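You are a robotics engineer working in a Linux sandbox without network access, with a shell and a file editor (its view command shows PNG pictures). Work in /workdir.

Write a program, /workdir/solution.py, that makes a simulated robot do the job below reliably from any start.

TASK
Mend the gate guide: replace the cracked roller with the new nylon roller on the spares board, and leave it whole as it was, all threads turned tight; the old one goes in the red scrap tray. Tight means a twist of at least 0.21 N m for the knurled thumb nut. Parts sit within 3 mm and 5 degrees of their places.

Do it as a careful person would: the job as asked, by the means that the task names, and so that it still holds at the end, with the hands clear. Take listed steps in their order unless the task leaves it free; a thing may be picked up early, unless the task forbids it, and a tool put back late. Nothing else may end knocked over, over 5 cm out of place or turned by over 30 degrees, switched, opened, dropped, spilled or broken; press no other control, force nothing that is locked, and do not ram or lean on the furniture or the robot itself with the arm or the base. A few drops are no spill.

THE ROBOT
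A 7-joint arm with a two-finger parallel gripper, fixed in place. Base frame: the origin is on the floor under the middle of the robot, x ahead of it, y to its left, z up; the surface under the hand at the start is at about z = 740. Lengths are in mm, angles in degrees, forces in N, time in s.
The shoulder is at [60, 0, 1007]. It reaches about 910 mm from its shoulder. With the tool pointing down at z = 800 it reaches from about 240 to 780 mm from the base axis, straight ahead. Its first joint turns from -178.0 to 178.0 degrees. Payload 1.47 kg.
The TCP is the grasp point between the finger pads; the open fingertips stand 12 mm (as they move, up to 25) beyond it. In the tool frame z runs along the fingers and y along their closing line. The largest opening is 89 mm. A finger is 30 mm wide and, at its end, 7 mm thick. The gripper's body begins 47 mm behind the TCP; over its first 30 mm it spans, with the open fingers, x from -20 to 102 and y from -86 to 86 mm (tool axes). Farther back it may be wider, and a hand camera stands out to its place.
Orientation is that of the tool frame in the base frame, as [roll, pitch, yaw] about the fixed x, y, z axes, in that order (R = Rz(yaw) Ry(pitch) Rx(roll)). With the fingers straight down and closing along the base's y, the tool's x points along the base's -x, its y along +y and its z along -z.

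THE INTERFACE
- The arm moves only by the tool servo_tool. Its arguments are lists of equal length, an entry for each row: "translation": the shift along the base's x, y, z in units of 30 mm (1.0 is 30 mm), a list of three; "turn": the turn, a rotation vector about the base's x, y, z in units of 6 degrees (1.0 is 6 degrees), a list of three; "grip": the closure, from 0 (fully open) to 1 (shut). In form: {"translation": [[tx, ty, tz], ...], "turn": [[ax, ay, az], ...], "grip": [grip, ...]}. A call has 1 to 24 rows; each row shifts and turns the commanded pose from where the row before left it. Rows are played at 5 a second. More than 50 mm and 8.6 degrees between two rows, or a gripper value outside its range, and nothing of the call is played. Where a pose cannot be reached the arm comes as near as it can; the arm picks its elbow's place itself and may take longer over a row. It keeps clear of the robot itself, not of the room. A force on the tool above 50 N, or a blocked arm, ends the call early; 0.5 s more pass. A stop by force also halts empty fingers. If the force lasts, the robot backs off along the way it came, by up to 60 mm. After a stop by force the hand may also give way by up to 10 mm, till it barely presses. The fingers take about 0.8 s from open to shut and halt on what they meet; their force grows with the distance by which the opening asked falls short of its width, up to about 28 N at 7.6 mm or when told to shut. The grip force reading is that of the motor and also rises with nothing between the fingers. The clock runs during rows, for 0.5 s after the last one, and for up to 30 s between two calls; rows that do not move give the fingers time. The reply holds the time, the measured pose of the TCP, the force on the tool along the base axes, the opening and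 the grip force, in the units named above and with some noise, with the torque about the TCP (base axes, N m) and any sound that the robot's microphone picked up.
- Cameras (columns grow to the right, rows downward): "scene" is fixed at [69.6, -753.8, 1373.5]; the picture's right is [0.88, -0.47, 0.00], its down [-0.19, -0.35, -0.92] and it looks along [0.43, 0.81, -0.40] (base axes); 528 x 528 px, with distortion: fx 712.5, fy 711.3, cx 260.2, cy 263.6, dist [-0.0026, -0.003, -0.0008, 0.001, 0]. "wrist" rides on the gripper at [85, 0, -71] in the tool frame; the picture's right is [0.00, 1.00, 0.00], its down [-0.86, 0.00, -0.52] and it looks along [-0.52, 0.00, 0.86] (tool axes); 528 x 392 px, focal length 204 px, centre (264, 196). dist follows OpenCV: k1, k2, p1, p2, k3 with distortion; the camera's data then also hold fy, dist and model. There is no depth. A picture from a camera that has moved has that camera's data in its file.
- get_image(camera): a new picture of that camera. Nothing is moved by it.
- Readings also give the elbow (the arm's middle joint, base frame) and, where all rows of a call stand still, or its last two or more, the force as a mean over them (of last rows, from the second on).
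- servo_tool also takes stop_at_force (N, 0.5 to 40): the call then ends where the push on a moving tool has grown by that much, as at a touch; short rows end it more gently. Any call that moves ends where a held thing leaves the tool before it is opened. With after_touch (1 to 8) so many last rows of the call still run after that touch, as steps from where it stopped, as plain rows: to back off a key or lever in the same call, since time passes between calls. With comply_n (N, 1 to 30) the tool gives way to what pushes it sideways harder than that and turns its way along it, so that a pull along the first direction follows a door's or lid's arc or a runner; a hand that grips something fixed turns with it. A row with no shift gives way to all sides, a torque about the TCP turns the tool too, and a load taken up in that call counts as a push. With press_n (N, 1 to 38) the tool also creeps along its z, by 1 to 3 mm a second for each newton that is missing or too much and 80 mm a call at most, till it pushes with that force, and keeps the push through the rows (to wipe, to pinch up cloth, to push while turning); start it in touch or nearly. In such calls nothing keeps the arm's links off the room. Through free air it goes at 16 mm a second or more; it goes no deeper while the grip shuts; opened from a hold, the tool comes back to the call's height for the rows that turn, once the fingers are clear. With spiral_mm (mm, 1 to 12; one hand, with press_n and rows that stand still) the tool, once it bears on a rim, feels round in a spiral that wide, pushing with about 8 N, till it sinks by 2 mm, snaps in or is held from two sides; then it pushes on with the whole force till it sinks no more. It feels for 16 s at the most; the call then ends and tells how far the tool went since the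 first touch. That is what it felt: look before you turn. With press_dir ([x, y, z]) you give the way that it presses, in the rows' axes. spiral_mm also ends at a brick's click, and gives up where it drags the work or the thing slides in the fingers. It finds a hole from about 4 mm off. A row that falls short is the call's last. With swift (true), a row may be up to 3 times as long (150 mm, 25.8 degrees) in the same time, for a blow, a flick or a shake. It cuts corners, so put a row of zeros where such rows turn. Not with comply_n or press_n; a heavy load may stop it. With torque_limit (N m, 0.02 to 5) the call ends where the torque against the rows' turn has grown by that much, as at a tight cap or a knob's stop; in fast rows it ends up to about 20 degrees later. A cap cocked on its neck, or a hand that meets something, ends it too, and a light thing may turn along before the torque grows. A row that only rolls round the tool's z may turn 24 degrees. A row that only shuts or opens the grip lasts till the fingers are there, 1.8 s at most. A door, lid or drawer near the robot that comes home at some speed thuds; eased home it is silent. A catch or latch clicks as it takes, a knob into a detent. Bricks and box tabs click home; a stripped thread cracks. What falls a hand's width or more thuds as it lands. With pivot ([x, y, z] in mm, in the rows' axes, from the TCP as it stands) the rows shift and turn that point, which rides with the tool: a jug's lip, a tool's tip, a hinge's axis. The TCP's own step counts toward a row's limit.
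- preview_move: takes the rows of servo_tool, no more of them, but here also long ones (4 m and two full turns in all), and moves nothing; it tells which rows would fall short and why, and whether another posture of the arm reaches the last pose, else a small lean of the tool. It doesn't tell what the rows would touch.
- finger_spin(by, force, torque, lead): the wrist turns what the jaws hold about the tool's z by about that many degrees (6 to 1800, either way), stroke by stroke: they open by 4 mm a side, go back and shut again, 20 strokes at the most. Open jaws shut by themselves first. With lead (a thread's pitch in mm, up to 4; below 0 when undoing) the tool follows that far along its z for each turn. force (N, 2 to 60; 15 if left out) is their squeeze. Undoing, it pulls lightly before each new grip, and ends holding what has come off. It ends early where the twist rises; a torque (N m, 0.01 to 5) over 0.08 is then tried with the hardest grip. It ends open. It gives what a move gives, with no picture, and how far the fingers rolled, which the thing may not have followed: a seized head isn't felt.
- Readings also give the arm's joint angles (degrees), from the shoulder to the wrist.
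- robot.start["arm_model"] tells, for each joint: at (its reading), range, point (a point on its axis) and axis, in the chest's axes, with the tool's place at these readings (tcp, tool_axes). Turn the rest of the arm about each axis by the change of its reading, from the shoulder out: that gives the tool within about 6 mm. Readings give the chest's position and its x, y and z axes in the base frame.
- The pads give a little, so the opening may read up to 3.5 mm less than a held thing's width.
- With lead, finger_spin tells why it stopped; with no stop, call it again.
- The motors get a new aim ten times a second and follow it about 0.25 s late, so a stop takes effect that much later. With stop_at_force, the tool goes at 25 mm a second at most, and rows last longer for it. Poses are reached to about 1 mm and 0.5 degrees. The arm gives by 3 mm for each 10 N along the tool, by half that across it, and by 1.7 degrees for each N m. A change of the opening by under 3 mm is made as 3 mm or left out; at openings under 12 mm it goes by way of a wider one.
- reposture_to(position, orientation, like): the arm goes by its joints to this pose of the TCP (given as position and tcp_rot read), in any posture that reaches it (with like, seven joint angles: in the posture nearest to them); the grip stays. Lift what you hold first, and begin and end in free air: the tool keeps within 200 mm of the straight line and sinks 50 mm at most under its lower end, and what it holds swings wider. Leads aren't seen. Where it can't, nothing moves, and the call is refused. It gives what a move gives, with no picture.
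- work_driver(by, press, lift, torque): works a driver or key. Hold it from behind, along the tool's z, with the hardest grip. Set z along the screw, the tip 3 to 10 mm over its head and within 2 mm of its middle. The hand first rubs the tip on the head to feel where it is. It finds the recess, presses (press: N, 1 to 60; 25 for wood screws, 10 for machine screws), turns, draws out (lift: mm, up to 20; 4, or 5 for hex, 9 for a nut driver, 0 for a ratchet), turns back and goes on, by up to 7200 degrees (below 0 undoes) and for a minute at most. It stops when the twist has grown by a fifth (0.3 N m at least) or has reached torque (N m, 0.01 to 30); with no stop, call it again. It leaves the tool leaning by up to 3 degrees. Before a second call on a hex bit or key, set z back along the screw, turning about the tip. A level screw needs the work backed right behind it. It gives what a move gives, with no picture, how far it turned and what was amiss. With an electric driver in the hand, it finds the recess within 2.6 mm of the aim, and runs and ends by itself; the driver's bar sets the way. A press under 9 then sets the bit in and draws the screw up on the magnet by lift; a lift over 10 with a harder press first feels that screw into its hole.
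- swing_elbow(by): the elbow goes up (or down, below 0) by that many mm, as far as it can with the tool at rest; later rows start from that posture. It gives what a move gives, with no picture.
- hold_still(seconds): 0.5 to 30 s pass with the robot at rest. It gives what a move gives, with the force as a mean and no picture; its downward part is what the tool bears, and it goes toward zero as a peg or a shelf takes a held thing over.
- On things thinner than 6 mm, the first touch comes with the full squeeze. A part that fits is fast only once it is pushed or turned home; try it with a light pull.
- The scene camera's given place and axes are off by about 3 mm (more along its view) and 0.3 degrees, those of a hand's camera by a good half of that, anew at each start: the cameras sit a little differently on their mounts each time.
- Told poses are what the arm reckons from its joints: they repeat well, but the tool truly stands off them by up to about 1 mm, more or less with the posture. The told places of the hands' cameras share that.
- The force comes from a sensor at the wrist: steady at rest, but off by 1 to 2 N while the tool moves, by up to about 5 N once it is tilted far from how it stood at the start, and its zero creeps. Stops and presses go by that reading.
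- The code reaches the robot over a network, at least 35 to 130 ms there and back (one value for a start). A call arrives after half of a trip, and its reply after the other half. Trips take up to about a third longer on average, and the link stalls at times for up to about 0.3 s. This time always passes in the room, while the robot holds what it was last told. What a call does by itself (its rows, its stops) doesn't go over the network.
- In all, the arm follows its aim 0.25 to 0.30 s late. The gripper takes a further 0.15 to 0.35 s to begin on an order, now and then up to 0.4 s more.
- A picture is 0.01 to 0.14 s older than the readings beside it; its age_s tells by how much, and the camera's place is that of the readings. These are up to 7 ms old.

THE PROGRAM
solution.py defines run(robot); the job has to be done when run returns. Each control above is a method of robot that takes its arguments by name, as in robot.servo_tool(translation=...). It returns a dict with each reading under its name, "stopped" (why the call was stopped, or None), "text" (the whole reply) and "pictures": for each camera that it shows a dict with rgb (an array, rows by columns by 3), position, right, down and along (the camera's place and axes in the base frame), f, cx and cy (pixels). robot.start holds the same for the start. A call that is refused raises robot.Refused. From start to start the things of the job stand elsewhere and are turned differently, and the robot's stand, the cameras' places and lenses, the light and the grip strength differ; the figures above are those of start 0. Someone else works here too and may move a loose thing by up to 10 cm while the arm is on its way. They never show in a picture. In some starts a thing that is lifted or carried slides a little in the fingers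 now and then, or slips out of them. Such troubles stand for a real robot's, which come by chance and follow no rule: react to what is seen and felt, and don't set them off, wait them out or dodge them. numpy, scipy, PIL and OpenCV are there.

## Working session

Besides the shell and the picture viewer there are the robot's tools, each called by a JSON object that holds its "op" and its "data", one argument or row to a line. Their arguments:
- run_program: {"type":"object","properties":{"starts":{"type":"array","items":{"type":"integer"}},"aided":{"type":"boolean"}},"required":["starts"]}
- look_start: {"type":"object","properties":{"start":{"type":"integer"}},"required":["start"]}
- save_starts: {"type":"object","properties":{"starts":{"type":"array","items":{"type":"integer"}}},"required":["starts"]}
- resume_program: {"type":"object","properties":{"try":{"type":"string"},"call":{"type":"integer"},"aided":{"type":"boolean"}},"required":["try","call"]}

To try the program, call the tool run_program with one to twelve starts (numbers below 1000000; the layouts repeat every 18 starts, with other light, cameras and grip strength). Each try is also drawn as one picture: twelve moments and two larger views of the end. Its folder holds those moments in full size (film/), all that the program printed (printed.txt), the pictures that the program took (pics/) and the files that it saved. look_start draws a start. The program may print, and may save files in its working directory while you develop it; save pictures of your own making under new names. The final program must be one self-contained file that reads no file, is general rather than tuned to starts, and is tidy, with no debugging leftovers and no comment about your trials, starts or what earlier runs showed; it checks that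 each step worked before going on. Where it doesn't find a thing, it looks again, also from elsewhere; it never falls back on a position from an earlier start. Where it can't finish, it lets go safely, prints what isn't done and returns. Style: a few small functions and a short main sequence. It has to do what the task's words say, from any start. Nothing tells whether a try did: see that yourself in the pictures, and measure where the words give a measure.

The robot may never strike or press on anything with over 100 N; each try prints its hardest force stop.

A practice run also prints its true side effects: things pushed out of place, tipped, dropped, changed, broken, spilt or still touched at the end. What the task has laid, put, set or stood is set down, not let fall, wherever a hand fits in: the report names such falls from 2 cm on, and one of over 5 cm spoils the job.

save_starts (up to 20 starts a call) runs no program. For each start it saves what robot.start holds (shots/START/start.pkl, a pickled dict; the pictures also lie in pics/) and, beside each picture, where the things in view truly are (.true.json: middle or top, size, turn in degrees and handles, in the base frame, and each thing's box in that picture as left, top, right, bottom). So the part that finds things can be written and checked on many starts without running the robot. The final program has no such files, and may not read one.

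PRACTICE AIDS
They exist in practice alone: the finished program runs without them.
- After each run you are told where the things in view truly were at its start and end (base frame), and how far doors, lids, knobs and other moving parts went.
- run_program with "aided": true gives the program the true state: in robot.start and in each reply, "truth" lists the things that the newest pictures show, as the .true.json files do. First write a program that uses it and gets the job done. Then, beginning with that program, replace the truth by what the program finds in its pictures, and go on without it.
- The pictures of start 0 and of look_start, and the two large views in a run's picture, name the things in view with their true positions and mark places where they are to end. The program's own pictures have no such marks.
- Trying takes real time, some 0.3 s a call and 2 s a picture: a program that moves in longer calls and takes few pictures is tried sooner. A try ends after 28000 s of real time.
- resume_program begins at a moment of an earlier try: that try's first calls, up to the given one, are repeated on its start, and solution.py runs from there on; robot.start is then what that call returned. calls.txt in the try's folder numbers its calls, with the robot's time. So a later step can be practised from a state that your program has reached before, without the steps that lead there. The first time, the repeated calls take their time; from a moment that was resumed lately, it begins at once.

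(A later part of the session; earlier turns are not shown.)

```bash
cd /workdir && sed -n 420,820p solution.py
```

```text
        fits = []
        for roll in (0, 25, -25, 90):
            part.lay(roll)
            pose, quality = best_fit(pictures, part, point, likely)
            fits.append((quality - 0.05 * bool(roll), roll, pose))
            if quality > 0.85:
                break
        _, roll, pose = max(fits, key=lambda entry: entry[0])
        part.lay(roll)
        return pose
    pose, _ = best_fit(pictures, part, point, likely)
    if pose is not None and part.collar and pose[TILT] == 90:
        collar = cylinder(8, 0) - (part.foot - 2) * UP
        return max(pose, pose * [1, 1, 1, 1, -1],
                   key=lambda way: sum(picture.seen(part.colour, placed(collar, way)).sum() for picture in pictures))
    return pose


def find_placard(picture, guide):
    """The middle and the turn of the leaning placard, from its lower edge behind the guide; or None."""
    points = grid(guide, 600, TABLE)
    white = (picture.seen("white", points) > 0.5) & ((points - guide[:3]) @ heading(bearing(guide)) > -40)
    white = ndimage.binary_opening(ndimage.binary_fill_holes(white), iterations=8)
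    if not white.any():
        return None
    labels = ndimage.label(white)[0]
    nearest = labels[white][np.linalg.norm(points[white] - guide[:3], axis=1).argmin()]
    hull = cv2.approxPolyDP(cv2.convexHull(points[labels == nearest][:, :2].astype(np.float32)), 6, True)[:, 0]
    sides = [(a, b) for a, b in zip(hull, np.roll(hull, -1, axis=0)) if gap(a, b) > 200]
    if not sides:
        return None
    a, b = min(sides, key=lambda side: gap(sum(side) / 2, guide))
    yaw = math.degrees(math.atan2(*(b - a)[::-1])) + 90
    return shifted(pose_of((a + b) / 2, TABLE + 132, yaw, 27), 67 * heading(yaw))


# ---------------------------------------------------------------- the arm

class Arm:
    """Moves the hand on from the pose that it measures, and keeps track of the part that it holds."""

    def __init__(self, robot):
        self.robot, self.held = robot, None
        self.offset, self.slant = None, None        # the part's middle in the tool frame; its tilt plus the lean
        self.note(robot.start)
        self.asked = self.opening

    def note(self, reply):
        """Takes in a reply; gives why the call was stopped, or an empty text."""
        self.joints, self.opening = reply["joint angles"], reply["gripper_width"]
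        self.axes = Rotation.from_euler("xyz", reply["tcp_rot"], degrees=True).as_matrix()
        position, (x, y, z) = reply["position"], self.axes.T
        yaw = bearing(position) + wrap(math.degrees(math.atan2(y[X], -y[Y])) - bearing(position))
        if abs(yaw - bearing(position) + self.joints[6]) > 270:
            yaw -= math.copysign(360, self.joints[6])
        self.pose = pose_of(position, position[Z], yaw, math.degrees(math.atan2(x[Z], -z[Z])))
        if self.held:
            self.held.pose = self.carried(self.pose)
            if abs(self.opening - self.held.width) > 4:
                self.held = None
                raise Mishap("the fingers don't hold it")
        return reply["stopped"] or ""

    def carried(self, pose):
        """The held part's pose with the hand at this pose."""
        return np.r_[pose[:3] + tool_axes(pose) @ self.offset, pose[YAW], self.slant - pose[TILT]]

    def rows(self, poses):
        """The rows that lead through the poses. The first also works off any roll, and is split if need be."""
        turns = Rotation.from_matrix([self.axes] + [tool_axes(pose) for pose in poses])
        rows = np.hstack([np.diff([self.pose, *poses], axis=0)[:, :3] / 30,
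                          (turns[1:] * turns[:-1].inv()).as_rotvec(degrees=True) / 6])
        split = int(np.linalg.norm(rows[0, 3:]) / 1.42) + 1
        rows = np.vstack([[rows[0] / split] * split, rows[1:]])
        return {"translation": rows[:, :3].tolist(), "turn": rows[:, 3:].tolist(),
                "grip": [float(np.clip(1 - self.asked / FULL_OPENING, 0, 1))] * len(rows)}

    def twisted(self):
        return max(abs(self.joints[2]), abs(self.joints[4])) > 70

    def can_reach(self, pose):
        return "fall short" not in self.robot.preview_move(**self.rows(np.linspace(self.pose, pose, 13)[1:]))["text"]

    def follow(self, path, speed, **options):
        """Goes through the poses in straight lines; tells whether the stop force, if any, was met."""
        poses = []
        for start, end in zip([self.pose, *path], path):
            count = max(np.linalg.norm((end - start)[:3]) * 5 / speed, np.linalg.norm((end - start)[3:]) / 8, 1)
            poses += list(np.linspace(start, end, math.ceil(count - 1e-6) + 1)[1:])
        rows = self.rows(poses)
        for first in range(0, len(rows["grip"]), 24):
            stopped = self.note(self.robot.servo_tool(**{k: v[first:first + 24] for k, v in rows.items()}, **options))
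            if stopped and not (options and "force on the tool changed" in stopped):
                raise Mishap(f"the arm was stopped: {stopped}")
            if stopped:
                return True
        return False

    def settle(self, pose):
        """Goes to a pose close by, and works off what the joints' friction leaves of the way."""
        for near in np.arange(0.4, 0.8, 0.05):
            if gap(self.pose, pose) < near and np.abs(self.pose - pose).max() < 1:
                return
            self.follow([pose, pose], 40)

    def feel(self, pose, force, speed=15):
        """Goes to a pose slowly; tells whether it touched something on the way."""
        return self.follow([pose], speed, stop_at_force=force)

    def press(self, force):
        """Leaves the hand bearing lightly on what it has met."""
        self.note(self.robot.servo_tool(**self.rows([self.pose] * 8), press_n=force))

    def lift(self, height):
        """Goes straight up; lets go of a part that doesn't come along freely."""
        top = shifted(self.pose, height * UP)
        if not self.held:
            self.follow([top], 100)
        elif all(self.feel(top, 9, 25) for _ in range(2)):
            self.open(self.held.width + 16)
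            raise Mishap("it is caught")

    def open(self, opening):
        self.held, self.asked = None, opening
        self.note(self.robot.servo_tool(translation=[[0, 0, 0]], turn=[[0, 0, 0]], grip=[1 - opening / FULL_OPENING]))

    def grip(self, part, tilt=0.0):
        self.open(0)
        self.hold(part, tilt)

    def hold(self, part, tilt=0.0):
        """Takes it that the shut fingers have the part, if the opening agrees."""
        if abs(self.opening - part.width) > 3:
            raise Mishap(f"the fingers shut to {self.opening} mm")
        self.offset = (part.pose[:3] - self.pose[:3]) @ self.axes * [1, 0, 1]
        self.held, self.asked, self.slant = part, 0, tilt + self.pose[TILT]

    def spin(self, by, torque):
        """Screws the nut between the fingers down (or up, below 0); gives why that stopped."""
        self.held = None
        stopped = self.note(self.robot.finger_spin(by=by, lead=math.copysign(PITCH, by), force=25, torque=torque))
        self.asked = self.opening
        return stopped

    def straighten(self, pose):
        """Goes to a pose in free air with the elbow over the line from the shoulder to the hand, if the arm can."""
        turn = Rotation.from_matrix(tool_axes(pose)).as_euler("xyz", degrees=True).tolist()
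        like = [bearing(pose), -15, 0, 110, 0, 85, bearing(pose) - pose[YAW]]
        try:
            self.note(self.robot.reposture_to(position=pose[:3].tolist(), orientation=turn, like=like))
        except self.robot.Refused:
            print("the arm keeps its posture")

    def picture(self, camera):
        self.note(self.robot.hold_still(seconds=0.5))
        return Picture(camera, self.robot.get_image(camera="wrist")["pictures"]["wrist"], self.opening)


# ---------------------------------------------------------------- the bench

def make_roller(name, colour, along):
    return Thing(name, colour, (40, 40), cylinder(39.5, 38.5), (along, 46), finger_room=18)


def make_spacer(along):
    return Thing("spacer", "brass", (24, 12), cylinder(23, 9), (along, 72))


def make_nut(along):
    return Thing("thumb nut", "brass", (30, 10), cylinder(28.5, 7.1), (along, 98), collar=6, finger_room=4)


class Bench:
    """Knows where the things are, looks for them, and takes the hand about among them."""

    def __init__(self, robot):
        self.arm, self.camera = Arm(robot), Camera()
        self.guide = Thing("guide", "grey", (190, 100, 12), block(187.4, 98.5, 0) + 4.5 * UP)
        self.tray = Thing("tray", "red", (150, 130, 35))
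        self.tray.body = self.tray.body[(np.abs(self.tray.body[:, :2]) > (68, 58)).any(axis=1)]
        self.placard = Thing("placard", "white", (0, 460, 297), block(0, 460, 297, step=10))
        self.bridge = Thing("bridge", "grey", (136, 32, 8), seat=(0, 83))
        self.bridge.lay(0)
        self.nuts = [make_nut(45), make_nut(-45)]
        self.old, self.spacer = make_roller("cracked roller", "olive", 45), make_spacer(45)
        self.new = make_roller("new roller", "white", 45)
        self.sound = [make_roller("sound roller", "white", -45), make_spacer(-45)]
        studs = [Thing("stud", "grey", (12, 86), seat=(along, 55)) for along in (45, -45)]
        self.things = [self.bridge, *self.nuts, self.old, self.spacer, *self.sound, *studs]
        for part in self.things:
            part.mounted = True
        self.things += [self.guide, self.tray, self.placard, self.new]
        self.spots = None                               # points on the table, with the free room round each
        self.bumps = np.zeros((0, 3))                   # where the fingers met something that wasn't seen
        self.marks = None                               # points on the guide's plate, with the details they show

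    def seat_of(self, part):
        (along, height), guide = part.seat, self.guide.pose
        return pose_of(guide[:3] + along * heading(guide[YAW]), TABLE + height, guide[YAW])

    def set_guide(self, pose):
        self.guide.pose = pose
        for part in self.things:
            if part.mounted:
                part.pose = self.seat_of(part)

    def others(self, *but):
        return [thing for thing in self.things if thing.pose is not None and thing not in but]

    def obstacles(self, *but):
        return np.vstack([self.bumps] + [placed(thing.body, thing.pose) for thing in self.others(*but)])

    def go(self, goal, opening=FULL_OPENING):
        """Takes the hand over whatever is in the way to a pose, or as low over it as is clear.
        A held part is carried low, so that it would not fall far."""
        arm, part = self.arm, self.arm.held
        width = part.width if part else max(opening, arm.opening)
        between = np.array([(-15, -width / 2, -47), (15, width / 2, fingertip(min(opening, arm.opening)))])
        if part:
            local = (placed(np.vstack([part.body, [-part.foot * UP]]), part.pose) - arm.pose[:3]) @ arm.axes
            between = np.array([local.min(axis=0), local.max(axis=0)])
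        boxes, points = np.vstack([hand_boxes(width), [between]]), self.obstacles(part)
        steps = max(gap(goal, arm.pose) / 10, np.linalg.norm((goal - arm.pose)[3:]) / 4, 1)
        path = np.linspace(arm.pose, goal, 2 * math.ceil(steps / 2) + 1)
        sag = part.sag if part else 0
        clear = [max(over_table(pose, boxes) + 22, over_things(pose, boxes, points, 10) + sag) for pose in path]
        end = pose_of(goal, max(goal[Z], clear[-1]), *goal[3:])
        path[:, Z] = np.maximum(ndimage.maximum_filter1d(clear, 5), TABLE if part else path[:, Z])
        if path[0, Z] > arm.pose[Z] + 2:
            arm.lift(path[0, Z] - arm.pose[Z])
        arm.asked = 0 if part else opening
        arm.follow([*path[2::2], end], 110 if part else 200)

    def withdraw(self):
        """Takes the hand up and back from the work, and the arm out of any awkward posture."""
        work = self.arm.pose if self.guide.pose is None else self.guide.pose
        home = pose_of(SHOULDER + 400 * heading(bearing(work)), SURVEY, work[YAW])
        self.go(home)
        if self.arm.twisted() or gap(self.arm.pose, home) > 30:
            self.arm.straighten(home)

    def picture(self, *hidden):
        picture = self.arm.picture(self.camera)
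        for thing in hidden:
            picture.hide(placed(thing.outline, thing.pose))
        return picture

    def overview(self, point, hidden=(), lean=30):
        """A picture from high up, from as nearly over the point as the arm reaches."""
        yaw = bearing(point)
        self.go(pose_of(SHOULDER + np.clip(gap(point, SHOULDER) - 40, 380, 680) * heading(yaw), SURVEY, yaw, lean))
        return self.picture(*hidden)

    def survey(self):
        """Finds the guide, the camera's true mount, the cracked roller, the placard and the free table."""
        self.arm.follow([pose_of(self.arm.pose, max(SURVEY, self.arm.pose[Z]), *self.arm.pose[3:])], 150)
        whole = [(self.guide.outline, "grey")] + [(part.outline + (part.seat[0], 0, part.seat[1] - 6), part.colour)
                                                  for part in (*self.nuts, self.bridge)]
        self.find_guide(whole)
        self.camera.wood = None
        above = self.overview(self.guide.pose)
        self.placard.pose = find_placard(above, self.guide.pose)
        pictures = []
        for turn in (-135, -45, 45, 135):
            self.go(pose_of(self.guide.pose, CLOSE_LOOK + 25, bearing(self.guide.pose) + turn))
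            pictures.append(self.picture())
        pose, quality = fit(pictures, whole, self.guide.pose, (X, Y, YAW), (10, 6, 3, 2, 2), calibrate=True)
        if quality < 0.5:
            raise Mishap("the guide doesn't show clearly")
        self.set_guide(fit(pictures, whole[1:3], pose, (X, Y, YAW), (2, 2))[0])
        self.map_table([above, *pictures])
        self.tell_rollers_apart(pictures)
        self.learn_plate()
        for nut in self.nuts:
            nut.mirage += self.rise_of(nut)

    def find_guide(self, whole):
        start = bearing(self.arm.pose)
        for turn in (0, -40, 40, -80, 80, -120):
            point = SHOULDER + 520 * heading(np.clip(start + turn * math.copysign(1, start), -130, 130))
            self.camera.wood = None
            picture = self.overview(point)
            for guess in patches([picture], self.guide, point, 560, [TABLE + 6], 0.4):
                guess[YAW] = bearing(guess) + wrap(guess[YAW] - bearing(guess), 180)
                pose, quality = fit([picture], whole[:3], guess, (X, Y, YAW))
                nuts = [shifted(pose, nut.seat[0] * heading(pose[YAW]) + (nut.seat[1] - 6) * UP) for nut in self.nuts]
                if quality > 0.4 and sum(map(picture.cover, self.nuts, nuts)) > 0.9:
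                    return self.set_guide(pose)
        raise Mishap("the guide isn't to be seen")

    def map_table(self, pictures):
        points = grid(self.guide.pose, 400, TABLE)
        wood = np.max([picture.seen("wood", points) for picture in pictures], axis=0) > 0.5
        wood = np.pad(ndimage.binary_closing(wood, iterations=2), 1)
        room = 4 * ndimage.distance_transform_edt(wood)[1:-1, 1:-1]
        self.spots = np.column_stack([points[::4, ::4].reshape(-1, 3), room[::4, ::4].ravel()])

    def room_at(self, points):
        """How far bare table reached round each of these points when it was mapped."""
        return self.spots[gaps(self.spots, points).argmin(axis=0), 3]

    def tell_rollers_apart(self, pictures):
        """The cracked roller is the discoloured one."""
        for picture in pictures:
            for part in (self.bridge, *self.nuts):
                picture.hide(placed(part.body, part.pose))
        rollers = [placed(part.body * 0.8, part.pose) for part in (self.old, self.sound[0])]
        old, sound = (sum((picture.seen("olive", points) - picture.seen("white", points)).mean()
                          for picture in pictures) for points in rollers)
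        if abs(old - sound) < 0.1:
            raise Mishap("it doesn't show which roller is cracked")
        if old < sound:
            for part in (self.old, self.new, self.spacer, *self.sound):
                part.seat = (-part.seat[0], part.seat[1])
            self.set_guide(self.guide.pose)

    def close_look(self, *hidden):
        """A picture from the one place over the guide that all its measures are taken from."""
        if self.arm.twisted():
            self.withdraw()
        self.go(pose_of(self.guide.pose, CLOSE_LOOK, self.guide.pose[YAW]))
        picture = self.picture(*hidden)
        return picture, *fit_thing([picture], self.guide, self.guide.pose, (X, Y, YAW), (10, 5, 2, 2))

    def learn_plate(self):
        """Notes the look of the guide's plate, which from then on stands for the studs."""
        picture, pose, quality = self.close_look(*(part for part in self.things if part.mounted))
        if quality < 0.45 or gap(pose, self.guide.pose) > 4:
            raise Mishap("the guide has moved")
        points = block(self.guide.length + 6, self.guide.width + 6, 0, step=1.5) + self.guide.height / 2 * UP
        pixels = picture.project(placed(points, self.guide.pose))
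        clear = sample(picture.visible, pixels) > 0.9
        self.marks = points[clear], [sample(image, pixels[clear]) for image in picture.details]

    def look_at_guide(self):
        """Measures the guide's place anew, as it is loose and shifts while it is worked on."""
        for _ in range(TRIES):
            picture, pose, _ = self.close_look()
            pose, likeness = best(track(picture, *self.marks, guess) for guess in (pose, self.guide.pose))
            if likeness > 0.55:
                near = gap(pose, self.guide.pose) < 8
                self.set_guide(pose)
                if near:
                    return picture
                continue
            picture = self.overview(self.guide.pose)
            for guess in patches([picture], self.guide, self.guide.pose, 280, [TABLE + 6], 0.4)[:1]:
                guess[YAW] = self.guide.pose[YAW] + wrap(guess[YAW] - self.guide.pose[YAW], 180)
                self.set_guide(fit_thing([picture], self.guide, guess, (X, Y, YAW))[0])
        raise Mishap("the guide isn't to be seen")

    def rise_of(self, part):
        """How far above its seat a part shows on its stud."""
        picture = self.look_at_guide()
        seat = self.seat_of(part)
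        part.pose, quality = best(fit_thing([picture], part, shifted(seat, rise * UP), (Z,), (4, 2, 2))
                                  for rise in (0, 4, 8))
        if quality < 0.4 or picture.cover(part, part.pose) < 0.4 or not self.seated(part):
            part.pose, part.mounted = seat, False
            self.find(part)
        if not part.mounted:
            raise Mishap("it isn't on its stud")
        return part.pose[Z] - seat[Z] - part.mirage

    def seated(self, part):
        seat = self.seat_of(part)
        askew = not part.round and abs(wrap(part.pose[YAW] - seat[YAW], 180)) > 4
        return gap(part.pose, seat) < 4 and not askew and -6 < part.pose[Z] - seat[Z] < (12 if part.collar else 6)

    def find_tray(self):
        """Looks for the tray round the guide, and measures it from over it."""
        for aside in (0, 0, 250, 0, -250, 0):
            point = self.guide.pose if self.tray.pose is None else self.tray.pose
            point = point[:3] + aside * heading(bearing(point) + 90)
            picture = self.overview(point)
            for guess in patches([picture], self.tray, point, 480, [TABLE + 17.5], 0.5)[:1]:
                self.tray.pose, quality = best(fit_thing([picture], self.tray, guess + (0, 0, 0, turn, 0), (X, Y, YAW))
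                                               for turn in (0, 90))
                if quality > 0.35 and gap(self.tray.pose, point) < 120:
                    return
        raise Mishap("the scrap tray isn't to be seen")

    def find(self, part):
        """Finds a part: near where it was last, or else by looking over the bench."""
        if part.pose is not None and (self.examine(part, part.pose) or self.examine(part, self.guide.pose)):
            return
        hidden, tried = self.look_alikes(part) + [self.guide] * (part is self.bridge), []
        ranges = ((gap(self.guide.pose, SHOULDER), 30), (480, 5))
        for turn, (out, lean) in itertools.product((0, 28, -28, 56, -56), ranges):
            point = SHOULDER + out * heading(bearing(self.guide.pose) + turn)
            picture = self.overview(point, hidden, lean)
            guesses = [guess for guess in patches([picture], part, point, 520, [TABLE + part.height + 5], 0.2, lone=2)
                       if self.within_reach(guess) and all(gap(guess, other) > 40 for other in tried)]
            for guess in guesses[:3]:
                if self.examine(part, guess):
                    return
                tried.append(guess)
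        raise Mishap("it isn't to be seen")

    def take_stock(self):
        """Measures the loose parts anew, as a mishap may have shifted them."""
```

```bash
cd /workdir && sed -n 820,1220p solution.py
```

```text
        """Measures the loose parts anew, as a mishap may have shifted them."""
        for part in (*self.nuts, self.spacer, self.bridge, self.new):
            if part.pose is not None and not part.mounted:
                self.examine(part, part.pose)

    def look_alikes(self, part):
        """The things that could be taken for the part."""
        return [thing for thing in self.others(part) if (thing is self.placard and part is not self.old)
                or (thing.round and part.round and thing.colour == part.colour)]

    def within_reach(self, point):
        """Whether a point is neither too near, too far or too far round, nor by the wall behind the placard."""
        placard = self.placard.pose
        behind = placard is not None and (point - placard)[:3] @ heading(placard[YAW]) > 50
        aside = abs(bearing(point) - bearing(self.guide.pose)) > 80 or abs(bearing(point)) > 140
        return gap(point, (0, 0)) > 200 and gap(point, SHOULDER) < 880 and not aside and not behind

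    def at_rest(self, part, pose):
        """The pose seen, set onto the guide's plate, the tray's floor, the spares board or the table."""
        if self.guide.covers(pose) or self.tray.covers(pose):
            floor = TABLE + (12 if self.guide.covers(pose) else 4)
        else:
            floor = TABLE + (15 if pose[Z] - part.depth(pose) > TABLE + 7 else 0)
        if abs(pose[TILT]) < 2.5:
            pose[TILT] = 0
        if part.collar and not pose[TILT] and pose[Z] < floor + part.foot - 2.6:
            pose[TILT] = 180
        if pose[TILT] % 45 == 0 and abs(floor + part.depth(pose) - pose[Z]) < 6:
            pose[Z] = floor + part.depth(pose)
        return pose

    def examine(self, part, near, again=True):
        """Looks for a part from two sides of a place, and notes its pose if it is there.
        One that shows some way off is measured again from over it."""
        point, out = pose_of(near, TABLE + 25)[:3], bearing(near)
        boxes, points = hand_boxes(FULL_OPENING), self.obstacles(part)
        for lean, turn, back in itertools.product((15, 30, 45, 55, -5, -25), (0, 45, -45), (105, 150)):
            views = [hand_pose(point, (10, side, back), out + turn, lean) for side in (-60, 60)]
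            if all(reachable(view) and over_things(view, boxes, points, 12) < view[Z] + 20 for view in views):
                break
        else:
            return False
        pictures = []
        for view in views:
            self.go(view)
            pictures.append(self.picture(*self.look_alikes(part)))
        pose = recognise(pictures, part, point, [near, self.seat_of(part)])
        if pose is None or not self.within_reach(pose):
            return False
        if pose[Z] - part.depth(pose) > TABLE + 25 and not self.guide.covers(pose, -25):    # nothing would bear it
            return False
        part.pose = self.at_rest(part, pose)
        part.mounted = self.seated(part)
        return gap(pose, near) < 30 or not again or self.examine(part, pose, False)


# ---------------------------------------------------------------- handling

def grasp_pose(part, yaw, lean=0, tilt=0, shift=0):
    """The hand's pose with the pads on the part, as deep as there is room under them."""
    along = shift - (np.clip(lean / 2.5, -9, 9) if abs(wrap(tilt, 180)) < 45 else 0)
    pose = hand_pose(part.pose, (along, 0, fingertip(part.width) - 8), yaw, lean)
    under = part.depth(part.pose) if part.round else part.height / 2 - shift * heading(tilt)[Y]
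    lowest = part.pose[Z] - under + (part.finger_room if tilt == 0 else 2)
    pose[Z] = over_table(pose, hand_boxes(part.width)[:4]) - TABLE + lowest
    return pose


def plan_grasp(bench, part):
    """The best clear grasp (pose, opening, the part's tilt along the hand's heading), or None. For a
    fallen part that is the one from which leaning the hand brings it nearest to upright."""
    yaw, tilt = part.pose[3:]
    ways = [(yaw, tilt), (yaw + 180, -tilt)]
    if part.round and tilt % 180 == 0:
        ways = [(bench.guide.pose[YAW] + turn, tilt) for turn in range(0, 360, 15)]
    if part.round and tilt:
        ways += [(yaw, tilt - math.copysign(360 if part.collar else 180, tilt)) for yaw, tilt in ways]
    shifts = (0, 8, -8) if part.round else (0, 15, -15, 30, -30)

    def cost(choice):
        spare, (yaw, tilt), lean, shift = choice
        left = 0 if part is bench.old else tilt + lean - np.clip(tilt + lean, LEAN_BACK, LEAN_OUT)
        wanted = bearing(part.pose) if lean else (bench.guide if part.round else part).pose[YAW]
        return 3 * abs(left) + abs(lean) + 0.03 * abs(wrap(yaw - wanted)) - 3 * spare + 2 * abs(shift)

    loose = bench.obstacles(part, *(thing for thing in bench.things if thing.mounted))
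    points, body = bench.obstacles(part), placed(part.body, part.pose)
    if gaps(loose[loose[:, Z] > body[:, Z].max() + 5], body).min(initial=9) < 4:    # it would lift what lies on it
        return None
    choices = itertools.product((20, 9), ways, range(LEAN_BACK, LEAN_OUT, 7), shifts)
    for spare, (yaw, tilt), lean, shift in sorted(choices, key=cost):
        pose, boxes = grasp_pose(part, yaw, lean, tilt, shift), hand_boxes(part.width + spare)
        if reachable(pose) and reachable(shifted(pose, 50 * UP)) and over_table(pose, boxes[4:]) < pose[Z] - 4:
            if over_things(pose, boxes, points, 3) < pose[Z] + 2 and bench.arm.can_reach(pose):
                return pose, part.width + spare, tilt
    return None


def plan_push(bench, part):
    """The shut fingers' first and last pose for a push, lengthwise, to where the part has most room."""
    points, body, boxes, pushes = bench.obstacles(part), placed(part.body, part.pose), hand_boxes(0), []
    turns = range(0, 360, 45 if part.round and part.pose[TILT] % 180 == 0 else 180)
    hands = ((90, 0), (-90, 0), (0, 0), (180, 0), (90, 30), (-90, 30))
    for turn, (side, lean), aside, margin in itertools.product(turns, hands, (0, 9, -9, 16, -16), (7, 2)):
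        yaw = part.pose[YAW] + turn
        way, half = heading(yaw), ((body - part.pose[:3]) @ heading(yaw)).max()
        behind = part.pose[:3] - (half + 21) * way + aside * heading(yaw + 90)
        start = hand_pose(behind, (-lean / 2.5, 0, fingertip(0)), yaw + side, lean)
        start[Z] = over_table(start, boxes[:4]) + max(part.pose[Z] - part.depth(part.pose) - TABLE, 0) + 2
        for distance in range(-10, 190, 10):
            end, middle = shifted(start, (distance + 10) * way), part.pose[:3] + distance * way
            front = middle + half * way + 1.5 * UP
            blocked = distance > 0 and np.linalg.norm((points - front) * (1, 1, 1.5), axis=1).min() < 7
            if blocked or not reachable(end) or over_things(end, boxes, points, margin) > end[Z] + 1:
                break
            room = min(gaps(points, middle).min(), bench.room_at(middle)[0] + 15)
            if distance > 10:
                cost = distance / 30 + abs(aside) / 3 + lean / 10 - 3 * margin
                pushes.append((min(room + distance / 6, 75) - cost, start, end))
    if not pushes:
        raise Mishap("there is no room to take hold of it")
    return max(pushes, key=lambda push: push[0])[1:]


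def nudge(bench, part):
    """Pushes a part that is hemmed in out into the open."""
    arm, (start, end) = bench.arm, plan_push(bench, part)
    bench.go(start, 0)
    descend(bench, start, part)
    arm.feel(pose_of(end, max(end[Z], arm.pose[Z]), *end[3:]), 6, 25)
    part.pose = shifted(part.pose, (arm.pose - start)[:3] * (1, 1, 0))
    arm.follow([shifted(arm.pose, (start - end)[:3] * 5 / gap(start, end))], 40)


def descend(bench, pose, part):
    """Lowers the empty fingers from over a pose. They may meet something, like the rim of the spares
    board, once they are below the part's middle; where they do so earlier, the place is noted."""
    arm = bench.arm
    arm.settle(pose_of(pose, arm.pose[Z], *pose[3:]))
    if arm.feel(pose, 5, 25) and arm.pose[Z] > pose[Z] + 2:
        if arm.pose[Z] - over_table(pose, hand_boxes(arm.opening)[:4]) < part.pose[Z] - TABLE - 2:
            return arm.lift(2)
        tips = [(0, side * (arm.opening / 2 + 6), fingertip(arm.opening)) for side in (1, -1)]
        bench.bumps = np.vstack([bench.bumps[-4:], arm.pose[:3] + tips @ arm.axes.T])
        raise Mishap("something is in the fingers' way")


def find_grasp(bench, part):
    """Finds a part that was loose, makes room round it if need be, and gives a grasp for it;
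    None if it turns out to sit on its stud."""
    for _ in range(TRIES):
        bench.find(part)
        if part.mounted:
            return None
        grasp = plan_grasp(bench, part)
        if grasp:
            return grasp
        nudge(bench, part)
    raise Mishap("there is no room to take hold of it")


def pick_up(bench, part, grasp):
    """Hovers over a loose part, makes sure that it is still there, and grips it."""
    pose, opening, tilt = grasp
    bench.go(pose, opening)
    seen, quality = fit_thing([bench.picture()], part, part.pose, (X, Y), (4, 2, 2))
    if quality < 0.25 or gap(seen, part.pose) > 6:
        raise Mishap("it has moved")
    if not part.round:                                  # its end lies right under the camera and shows best
        pose, part.pose = pose + seen - part.pose, seen
    descend(bench, pose, part)
    bench.arm.grip(part, tilt)
    bench.bumps = bench.bumps[:0]


def free_spot(bench):
    """The hand's pose for standing the held part on free table in front of the guide."""
    arm, part, guide = bench.arm, bench.arm.held, bench.guide.pose
    lean, points, boxes = np.clip(arm.slant, LEAN_BACK, LEAN_OUT), bench.obstacles(part), hand_boxes(part.width + 20)
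    again = LEAN_BACK if abs(arm.slant - lean) > 45 else 0
    spots = np.array([spot for spot in bench.spots if spot[3] > 55 and gap(spot, SHOULDER) > 280])
    ahead = math.copysign(90, wrap(bearing(guide) - guide[YAW])) + guide[YAW]
    front = guide[:3] - 150 * heading(ahead) + 2.5 * part.seat[0] * heading(guide[YAW])
    costs = [gap(spot, front) + 0.3 * gap(spot, part.pose) - 0.7 * min(spot[3], 100) for spot in spots]
    for spot in spots[np.argsort(costs)]:
        turns = [bearing(spot) + turn for turn in (0, 30, -30, 60, -60)]
        for yaw in turns if abs(lean) > 5 else [guide[YAW], *turns]:
            rest = pose_of(spot, TABLE, yaw, arm.slant - lean)
            rest[Z] += part.depth(rest)
            body = placed(part.body[::7], rest)
            if bench.room_at(body).min() < 35 or gaps(points, body).min() < 42:
                continue
            poses = [hand_pose(rest, arm.offset, yaw, tilt) for tilt in (lean, again)]
            if all(reachable(pose) and over_things(pose, boxes, points, 8) < pose[Z] for pose in poses):
                if arm.can_reach(poses[0]):
                    return poses[0]
    raise Mishap("there is no free place for it")


def set_down(bench, pose):
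    """Lowers the held part till it or the hand bears, and lets go."""
    arm, part = bench.arm, bench.arm.held
    bench.go(pose)
    low = pose_of(pose, max(pose[Z] - 8, over_table(pose, hand_boxes(part.width)) - 2), *pose[3:])
    over = gap(arm.pose, pose) < 15
    if over and arm.feel(low, 2.5) and arm.pose[Z] > pose[Z] + 4:
        arm.feel(low, 4)
    if not over or arm.pose[Z] > max(pose[Z], low[Z]) + max(2 * part.sag, 16):
        bench.spots[gaps(pose, bench.spots)[0] < 70, 3] = 0
        raise Mishap("it can't be set down there")
    part.pose[Z] = pose[Z] + part.pose[Z] - arm.pose[Z]
    arm.open(part.width + 16)


def let_go(bench):
    """Frees the hand after a mishap: a part is put down, never dropped."""
    arm = bench.arm
    if arm.held:
        arm.held.mounted = False
        try:
            place = free_spot(bench)
        except Mishap:                                  # then onto whatever is under it
            arm.feel(pose_of(arm.pose, TABLE, *arm.pose[3:]), 4)
            return arm.open(arm.held.width + 16)
        set_down(bench, place)
    elif arm.opening < 45:
        arm.open(min(arm.opening + 14, FULL_OPENING))


# ---------------------------------------------------------------- the steps of the job

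def reach_round(bench, part, rise=0.0):
    """Brings the open fingers round a part on its stud."""
    part.pose = shifted(bench.seat_of(part), np.clip(rise, 0, NUT_RISE) * UP)
    pose = grasp_pose(part, part.pose[YAW])
    bench.go(pose, part.width + 18)
    descend(bench, pose, part)
    bench.arm.settle(pose)


def pulls_off(arm, nut):
    """Grips a nut and pulls lightly; lets go again if its thread still holds it."""
    arm.grip(nut)
    if arm.feel(shifted(arm.pose, 6 * UP), 8, 5):
        arm.open(nut.width + 16)
    return arm.held is nut


def unscrew(bench, nut):
    """Ends with the nut in the hand. At the very end of its thread it may turn no more, yet lift off."""
    arm = bench.arm
    for turns in range(12):
        reach_round(bench, nut, bench.rise_of(nut))
        if turns > 2 and pulls_off(arm, nut):
            return
        if "still held" in arm.spin(-1800, 0.6):
            nut.pose = pose_of(arm.pose, bench.seat_of(nut)[Z] + NUT_RISE + 2)
            return arm.hold(nut)
    raise Mishap("it doesn't come off")


def tighten(bench, nut):
    """Turns a nut till the twist is reached with the nut down on the bridge."""
    for _ in range(8):
        tight = "rose to the torque" in bench.arm.spin(1800, TIGHT)
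        if tight:
            bench.arm.spin(40, TIGHT + 0.1)             # a last nip, as far as the fingers hold
        rise = bench.rise_of(nut)
        if tight and rise < 3.5:
            return
        reach_round(bench, nut, rise)
    raise Mishap("it doesn't get tight")


def take(bench, part):
    """Ends with the part in the hand, off its stud."""
    arm = bench.arm
    grasp = None if part.mounted else find_grasp(bench, part)
    if grasp:
        return pick_up(bench, part, grasp)
    if part in bench.nuts:
        unscrew(bench, part)
    else:
        bench.look_at_guide()
        reach_round(bench, part)
        part.mounted = False
        arm.grip(part)
        part.mounted = True
    try:
        arm.lift(STUD_TIP + 2 + part.foot - part.pose[Z])
    finally:
        part.mounted = False


def lay_aside(bench, part):
    take(bench, part)
    set_down(bench, free_spot(bench))


def scrap(bench, part):
    for _ in range(TRIES):
        bench.find_tray()
        if not part.mounted:
            bench.find(part)
            if bench.tray.covers(part.pose, 12) and part.pose[Z] < TABLE + 32:
                return
        take(bench, part)
        arm, middle = bench.arm, bench.tray.pose
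        rest = pose_of(middle, TABLE + 4 + part.depth(part.pose))
        poses = [hand_pose(rest, arm.offset, yaw, arm.pose[TILT] + lean)
                 for lean in (0, 10, 20, 30) for yaw in (arm.pose[YAW], bearing(rest))]
        set_down(bench, next((pose for pose in poses if reachable(shifted(pose, 50 * UP))), poses[-1]))
    raise Mishap("it doesn't stay in the tray")


def slide_on(bench, part):
    """Lowers the held part over its stud. Where it catches, it tries again a little to each side."""
    arm, seat = bench.arm, bench.seat_of(part)
    rise, slack = (NUT_RISE, 2.0) if part in bench.nuts else (0.0, max(2 * part.sag, 8))
    travel = STUD_TIP + part.foot - seat[Z] - rise      # from the stud's tip down to the seat
    home = hand_pose(shifted(seat, rise * UP), arm.offset, seat[YAW], arm.slant)
    bench.go(home)
    height = min(arm.pose[Z], home[Z] + travel + 4)
    if arm.feel(pose_of(home, height, *home[3:]), 4):
        height = arm.pose[Z] + 3
    for radius, angle in [(0, 0), *itertools.product((1.1, 2.2), (180, 0, 130, 310, 230, 50, 90, 270)), (0, 0)]:
        aim = shifted(home, radius * heading(seat[YAW] + angle))
        arm.settle(pose_of(aim, height, *aim[3:]))
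        if not arm.feel(shifted(aim, -6 * UP), 4):
            raise Mishap("it met no seat")
        if arm.pose[Z] < home[Z] + slack:
            part.mounted = True
            return arm.press(2)
        home[Z] = max(home[Z], arm.pose[Z] - travel)    # it may hang lower in the fingers than it did
        height = arm.pose[Z] + 3
        arm.lift(3)
    raise Mishap("it doesn't go onto its stud")


def fetch(bench, part):
    """Ends with the part upright in the hand, or found on its stud. One that has fallen over or is
    hard to get at is first stood on free table."""
    arm = bench.arm
    for _ in range(TRIES):
        grasp = find_grasp(bench, part)
        if not grasp:
            return
        if not (part.roll or part.pose[TILT] or grasp[0][TILT]) and gap(grasp[0], part.pose) < 1:
            bench.look_at_guide()
            return pick_up(bench, part, grasp)
        pick_up(bench, part, grasp)
        set_down(bench, free_spot(bench))
        if part.roll == 90:                             # the open fingers tip it onto its face
            arm.feel(shifted(arm.pose, 40 * heading(arm.pose[YAW] + 90)), 6)
    raise Mishap("it doesn't stand upright")


def put_on(bench, part):
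    if not part.mounted:
        fetch(bench, part)
    if bench.arm.held:
        slide_on(bench, part)
    elif part in bench.nuts:
        reach_round(bench, part, bench.rise_of(part))
    if part in bench.nuts:
        return tighten(bench, part)
    bench.arm.open(part.width + 16)
    bench.rise_of(part)


def attempt(bench, what, step, *arguments):
    """Does a step, again after each mishap; tells whether it got done."""
    for again in range(TRIES):
        try:
            let_go(bench)
            if again > 1:
                bench.withdraw()
            if again:
                bench.take_stock()
            step(bench, *arguments)
            return True
        except (Mishap, bench.arm.robot.Refused) as mishap:
            print(f"{what}: {mishap}")
    return False


def run(robot):
    bench = Bench(robot)
    off, on = (*bench.nuts, bench.bridge, bench.spacer), (bench.new, bench.spacer, bench.bridge, *bench.nuts)
    steps = [("find the guide", Bench.survey),
             ("find the scrap tray", Bench.find_tray),
             ("find the new roller", Bench.find, bench.new),
             *((f"take off the {part.name}", lay_aside, part) for part in off),
             ("put the cracked roller in the scrap tray", scrap, bench.old),
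             *((f"put on the {part.name}", put_on, part) for part in on)]
    while steps and attempt(bench, *steps[0]):
        steps.pop(0)
    attempt(bench, "take the hand away", Bench.withdraw)
    print("Not done: " + "; ".join(step[0] for step in steps) if steps else "The gate guide is mended.")
```

{"op": "run_program", "data": {
  "starts": [312,313,314,315,316,317],
  "aided": false
}}

```text
start 312: the program ran to its end; ended at 1462 s after 467 calls; force stops 0; side effects: none; picture: runs/048_start312/film.png
truly, at the start (base frame, mm): gate guide base middle [595.0, 207.0, 789.0], turned -126.0 degrees; nylon roller middle [621.0, 244.0, 786.0], turned -126.0 degrees; roller spacer middle [621.0, 244.0, 812.0], turned -126.0 degrees; nylon roller middle [574.0, 523.0, 775.0], turned 46.0 degrees; roller spacer middle [568.0, 171.0, 812.0], turned -126.0 degrees; guide bridge middle [595.0, 207.0, 823.0], turned -126.0 degrees; knurled thumb nut middle [621.0, 244.0, 835.0], turned -126.0 degrees; knurled thumb nut middle [568.0, 171.0, 835.0], turned -126.0 degrees; cracked roller middle [568.0, 171.0, 786.0], turned -126.0 degrees; guide scrap top [613.0, -14.0, 744.0], turned -76.0 degrees
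truly, at the end (base frame, mm): gate guide base middle [595.0, 207.0, 789.0], turned -126.0 degrees; nylon roller middle [621.0, 243.0, 786.0], turned -166.0 degrees; roller spacer middle [621.0, 243.0, 812.0], turned -166.0 degrees; nylon roller middle [569.0, 170.0, 786.0], turned 49.0 degrees; roller spacer middle [568.0, 170.0, 812.0], turned 158.0 degrees; guide bridge middle [595.0, 206.0, 823.0], turned -126.0 degrees; knurled thumb nut middle [621.0, 243.0, 835.0], turned 154.0 degrees; knurled thumb nut middle [568.0, 170.0, 835.0], turned 49.0 degrees; cracked roller middle [614.0, -14.0, 764.0], turned 162.0 degrees; guide scrap top [613.0, -14.0, 744.0], turned -76.0 degrees; red scrap tray middle [613.0, -14.0, 757.0], turned -76.0 degrees
take off the bridge: the fingers don't hold it
The gate guide is mended.

start 313: the program ran to its end; ended at 1270 s after 391 calls; force stops 0; side effects: none; picture: runs/048_start313/film.png
truly, at the start (base frame, mm): gate guide base middle [498.0, 334.0, 789.0], turned -76.0 degrees; nylon roller middle [487.0, 378.0, 786.0], turned -76.0 degrees; roller spacer middle [487.0, 378.0, 812.0], turned -76.0 degrees; nylon roller middle [539.0, 507.0, 775.0], turned 167.0 degrees; roller spacer middle [508.0, 291.0, 812.0], turned -76.0 degrees; guide bridge middle [498.0, 334.0, 823.0], turned -76.0 degrees; knurled thumb nut middle [487.0, 378.0, 835.0], turned -76.0 degrees; knurled thumb nut middle [508.0, 291.0, 835.0], turned -76.0 degrees; cracked roller middle [508.0, 291.0, 786.0], turned -76.0 degrees; guide scrap top [569.0, 10.0, 744.0], turned -97.0 degrees; red scrap tray middle [569.0, 10.0, 757.0], turned -97.0 degrees
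truly, at the end (base frame, mm): gate guide base middle [499.0, 332.0, 789.0], turned -76.0 degrees; nylon roller middle [488.0, 376.0, 786.0], turned -76.0 degrees; roller spacer middle [488.0, 376.0, 812.0], turned -76.0 degrees; nylon roller middle [510.0, 288.0, 786.0], turned 168.0 degrees; roller spacer middle [510.0, 288.0, 812.0], turned -76.0 degrees; guide bridge middle [499.0, 331.0, 823.0], turned -76.0 degrees; knurled thumb nut middle [488.0, 376.0, 835.0], turned 140.0 degrees; knurled thumb nut middle [510.0, 288.0, 835.0], turned 142.0 degrees; cracked roller middle [570.0, 11.0, 764.0], turned -76.0 degrees; guide scrap top [569.0, 10.0, 744.0], turned -97.0 degrees; red scrap tray middle [569.0, 10.0, 757.0], turned -97.0 degrees
The gate guide is mended.

start 314: the program ran to its end; ended at 1274 s after 369 calls; force stops 0; side effects: none; picture: runs/048_start314/film.png
truly, at the start (base frame, mm): gate guide base middle [578.0, 247.0, 789.0], turned -74.0 degrees; nylon roller middle [565.0, 290.0, 786.0], turned -74.0 degrees; roller spacer middle [565.0, 290.0, 812.0], turned -74.0 degrees; nylon roller middle [602.0, 484.0, 775.0], turned 148.0 degrees; roller spacer middle [590.0, 203.0, 812.0], turned -74.0 degrees; guide bridge middle [578.0, 247.0, 823.0], turned -74.0 degrees; knurled thumb nut middle [565.0, 290.0, 835.0], turned -74.0 degrees; knurled thumb nut middle [590.0, 203.0, 835.0], turned -74.0 degrees; cracked roller middle [590.0, 203.0, 786.0], turned -74.0 degrees; guide scrap top [661.0, 28.0, 744.0], turned -91.0 degrees
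truly, at the end (base frame, mm): gate guide base middle [577.0, 246.0, 789.0], turned -74.0 degrees; nylon roller middle [565.0, 290.0, 786.0], turned -74.0 degrees; roller spacer middle [565.0, 290.0, 812.0], turned -74.0 degrees; nylon roller middle [590.0, 203.0, 786.0], turned 109.0 degrees; roller spacer middle [590.0, 203.0, 812.0], turned -75.0 degrees; guide bridge middle [577.0, 247.0, 823.0], turned -74.0 degrees; knurled thumb nut middle [565.0, 290.0, 835.0], turned -56.0 degrees; knurled thumb nut middle [589.0, 203.0, 835.0], turned 24.0 degrees; cracked roller middle [663.0, 30.0, 764.0], turned -74.0 degrees; guide scrap top [661.0, 28.0, 744.0], turned -91.0 degrees; red scrap tray middle [661.0, 28.0, 757.0], turned -91.0 degrees
The gate guide is mended.

start 315: the program ran to its end; ended at 1616 s after 583 calls; force stops 0; side effects: none; picture: runs/048_start315/film.png
truly, at the start (base frame, mm): gate guide base middle [584.0, 320.0, 789.0], turned -95.0 degrees; nylon roller middle [588.0, 365.0, 786.0], turned -95.0 degrees; roller spacer middle [588.0, 365.0, 812.0], turned -95.0 degrees; nylon roller middle [590.0, 667.0, 775.0], turned 22.0 degrees; roller spacer middle [580.0, 275.0, 812.0], turned -95.0 degrees; guide bridge middle [584.0, 320.0, 823.0], turned -95.0 degrees; knurled thumb nut middle [588.0, 365.0, 835.0], turned -95.0 degrees; knurled thumb nut middle [580.0, 275.0, 835.0], turned -95.0 degrees; cracked roller middle [580.0, 275.0, 786.0], turned -95.0 degrees; guide scrap top [659.0, 87.0, 744.0], turned -100.0 degrees
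truly, at the end (base frame, mm): gate guide base middle [584.0, 317.0, 789.0], turned -96.0 degrees; nylon roller middle [588.0, 362.0, 786.0], turned -96.0 degrees; roller spacer middle [588.0, 362.0, 812.0], turned -96.0 degrees; nylon roller middle [580.0, 272.0, 786.0], turned 73.0 degrees; roller spacer middle [579.0, 273.0, 812.0], turned -96.0 degrees; guide bridge middle [584.0, 317.0, 823.0], turned -96.0 degrees; knurled thumb nut middle [589.0, 362.0, 835.0], turned -38.0 degrees; knurled thumb nut middle [580.0, 272.0, 835.0], turned -88.0 degrees; cracked roller middle [661.0, 88.0, 764.0], turned -96.0 degrees; guide scrap top [659.0, 87.0, 744.0], turned -100.0 degrees; red scrap tray middle [659.0, 87.0, 757.0], turned -100.0 degrees
put on the new roller: the fingers don't hold it
put on the new roller: it doesn't go onto its stud
The gate guide is mended.

start 316: the program ran to its end; ended at 1273 s after 378 calls; force stops 0; side effects: none; picture: runs/048_start316/film.png
truly, at the start (base frame, mm): gate guide base middle [552.0, 301.0, 789.0], turned -96.0 degrees; nylon roller middle [556.0, 346.0, 786.0], turned -96.0 degrees; roller spacer middle [556.0, 346.0, 812.0], turned -96.0 degrees; nylon roller middle [576.0, 495.0, 760.0], turned -126.0 degrees; roller spacer middle [547.0, 256.0, 812.0], turned -96.0 degrees; guide bridge middle [552.0, 301.0, 823.0], turned -96.0 degrees; knurled thumb nut middle [556.0, 346.0, 835.0], turned -96.0 degrees; knurled thumb nut middle [547.0, 256.0, 835.0], turned -96.0 degrees; cracked roller middle [547.0, 256.0, 786.0], turned -96.0 degrees; guide scrap top [588.0, 83.0, 744.0], turned -110.0 degrees; red scrap tray middle [588.0, 83.0, 757.0], turned -110.0 degrees
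truly, at the end (base frame, mm): gate guide base middle [549.0, 301.0, 789.0], turned -97.0 degrees; nylon roller middle [554.0, 345.0, 786.0], turned -97.0 degrees; roller spacer middle [554.0, 345.0, 812.0], turned -97.0 degrees; nylon roller middle [544.0, 256.0, 786.0], turned -118.0 degrees; roller spacer middle [543.0, 256.0, 812.0], turned -98.0 degrees; guide bridge middle [548.0, 301.0, 823.0], turned -97.0 degrees; knurled thumb nut middle [554.0, 345.0, 835.0], turned -38.0 degrees; knurled thumb nut middle [543.0, 256.0, 835.0], turned -40.0 degrees; cracked roller middle [589.0, 84.0, 764.0], turned -96.0 degrees; guide scrap top [588.0, 83.0, 744.0], turned -110.0 degrees; red scrap tray middle [588.0, 83.0, 757.0], turned -110.0 degrees
The gate guide is mended.

start 317: the program ran to its end; ended at 1450 s after 463 calls; force stops 0; side effects: none; picture: runs/048_start317/film.png
truly, at the start (base frame, mm): gate guide base middle [667.0, 157.0, 789.0], turned -54.0 degrees; nylon roller middle [641.0, 193.0, 786.0], turned -54.0 degrees; roller spacer middle [641.0, 193.0, 812.0], turned -54.0 degrees; nylon roller middle [750.0, 433.0, 775.0], turned 1.0 degrees; roller spacer middle [694.0, 121.0, 812.0], turned -54.0 degrees; guide bridge middle [667.0, 157.0, 823.0], turned -54.0 degrees; knurled thumb nut middle [641.0, 193.0, 835.0], turned -54.0 degrees; knurled thumb nut middle [694.0, 121.0, 835.0], turned -54.0 degrees; cracked roller middle [694.0, 121.0, 786.0], turned -54.0 degrees; guide scrap top [692.0, -71.0, 744.0], turned -97.0 degrees
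truly, at the end (base frame, mm): gate guide base middle [667.0, 157.0, 789.0], turned -54.0 degrees; nylon roller middle [641.0, 193.0, 786.0], turned -54.0 degrees; roller spacer middle [641.0, 193.0, 812.0], turned -54.0 degrees; nylon roller middle [694.0, 120.0, 786.0], turned -37.0 degrees; roller spacer middle [694.0, 121.0, 812.0], turned -54.0 degrees; guide bridge middle [667.0, 157.0, 823.0], turned -54.0 degrees; knurled thumb nut middle [641.0, 193.0, 835.0], turned -45.0 degrees; knurled thumb nut middle [694.0, 121.0, 835.0], turned -55.0 degrees; cracked roller middle [694.0, -71.0, 764.0], turned -54.0 degrees; guide scrap top [692.0, -71.0, 744.0], turned -97.0 degrees; red scrap tray middle [692.0, -71.0, 757.0], turned -97.0 degrees
put on the new roller: it has moved
The gate guide is mended.
```

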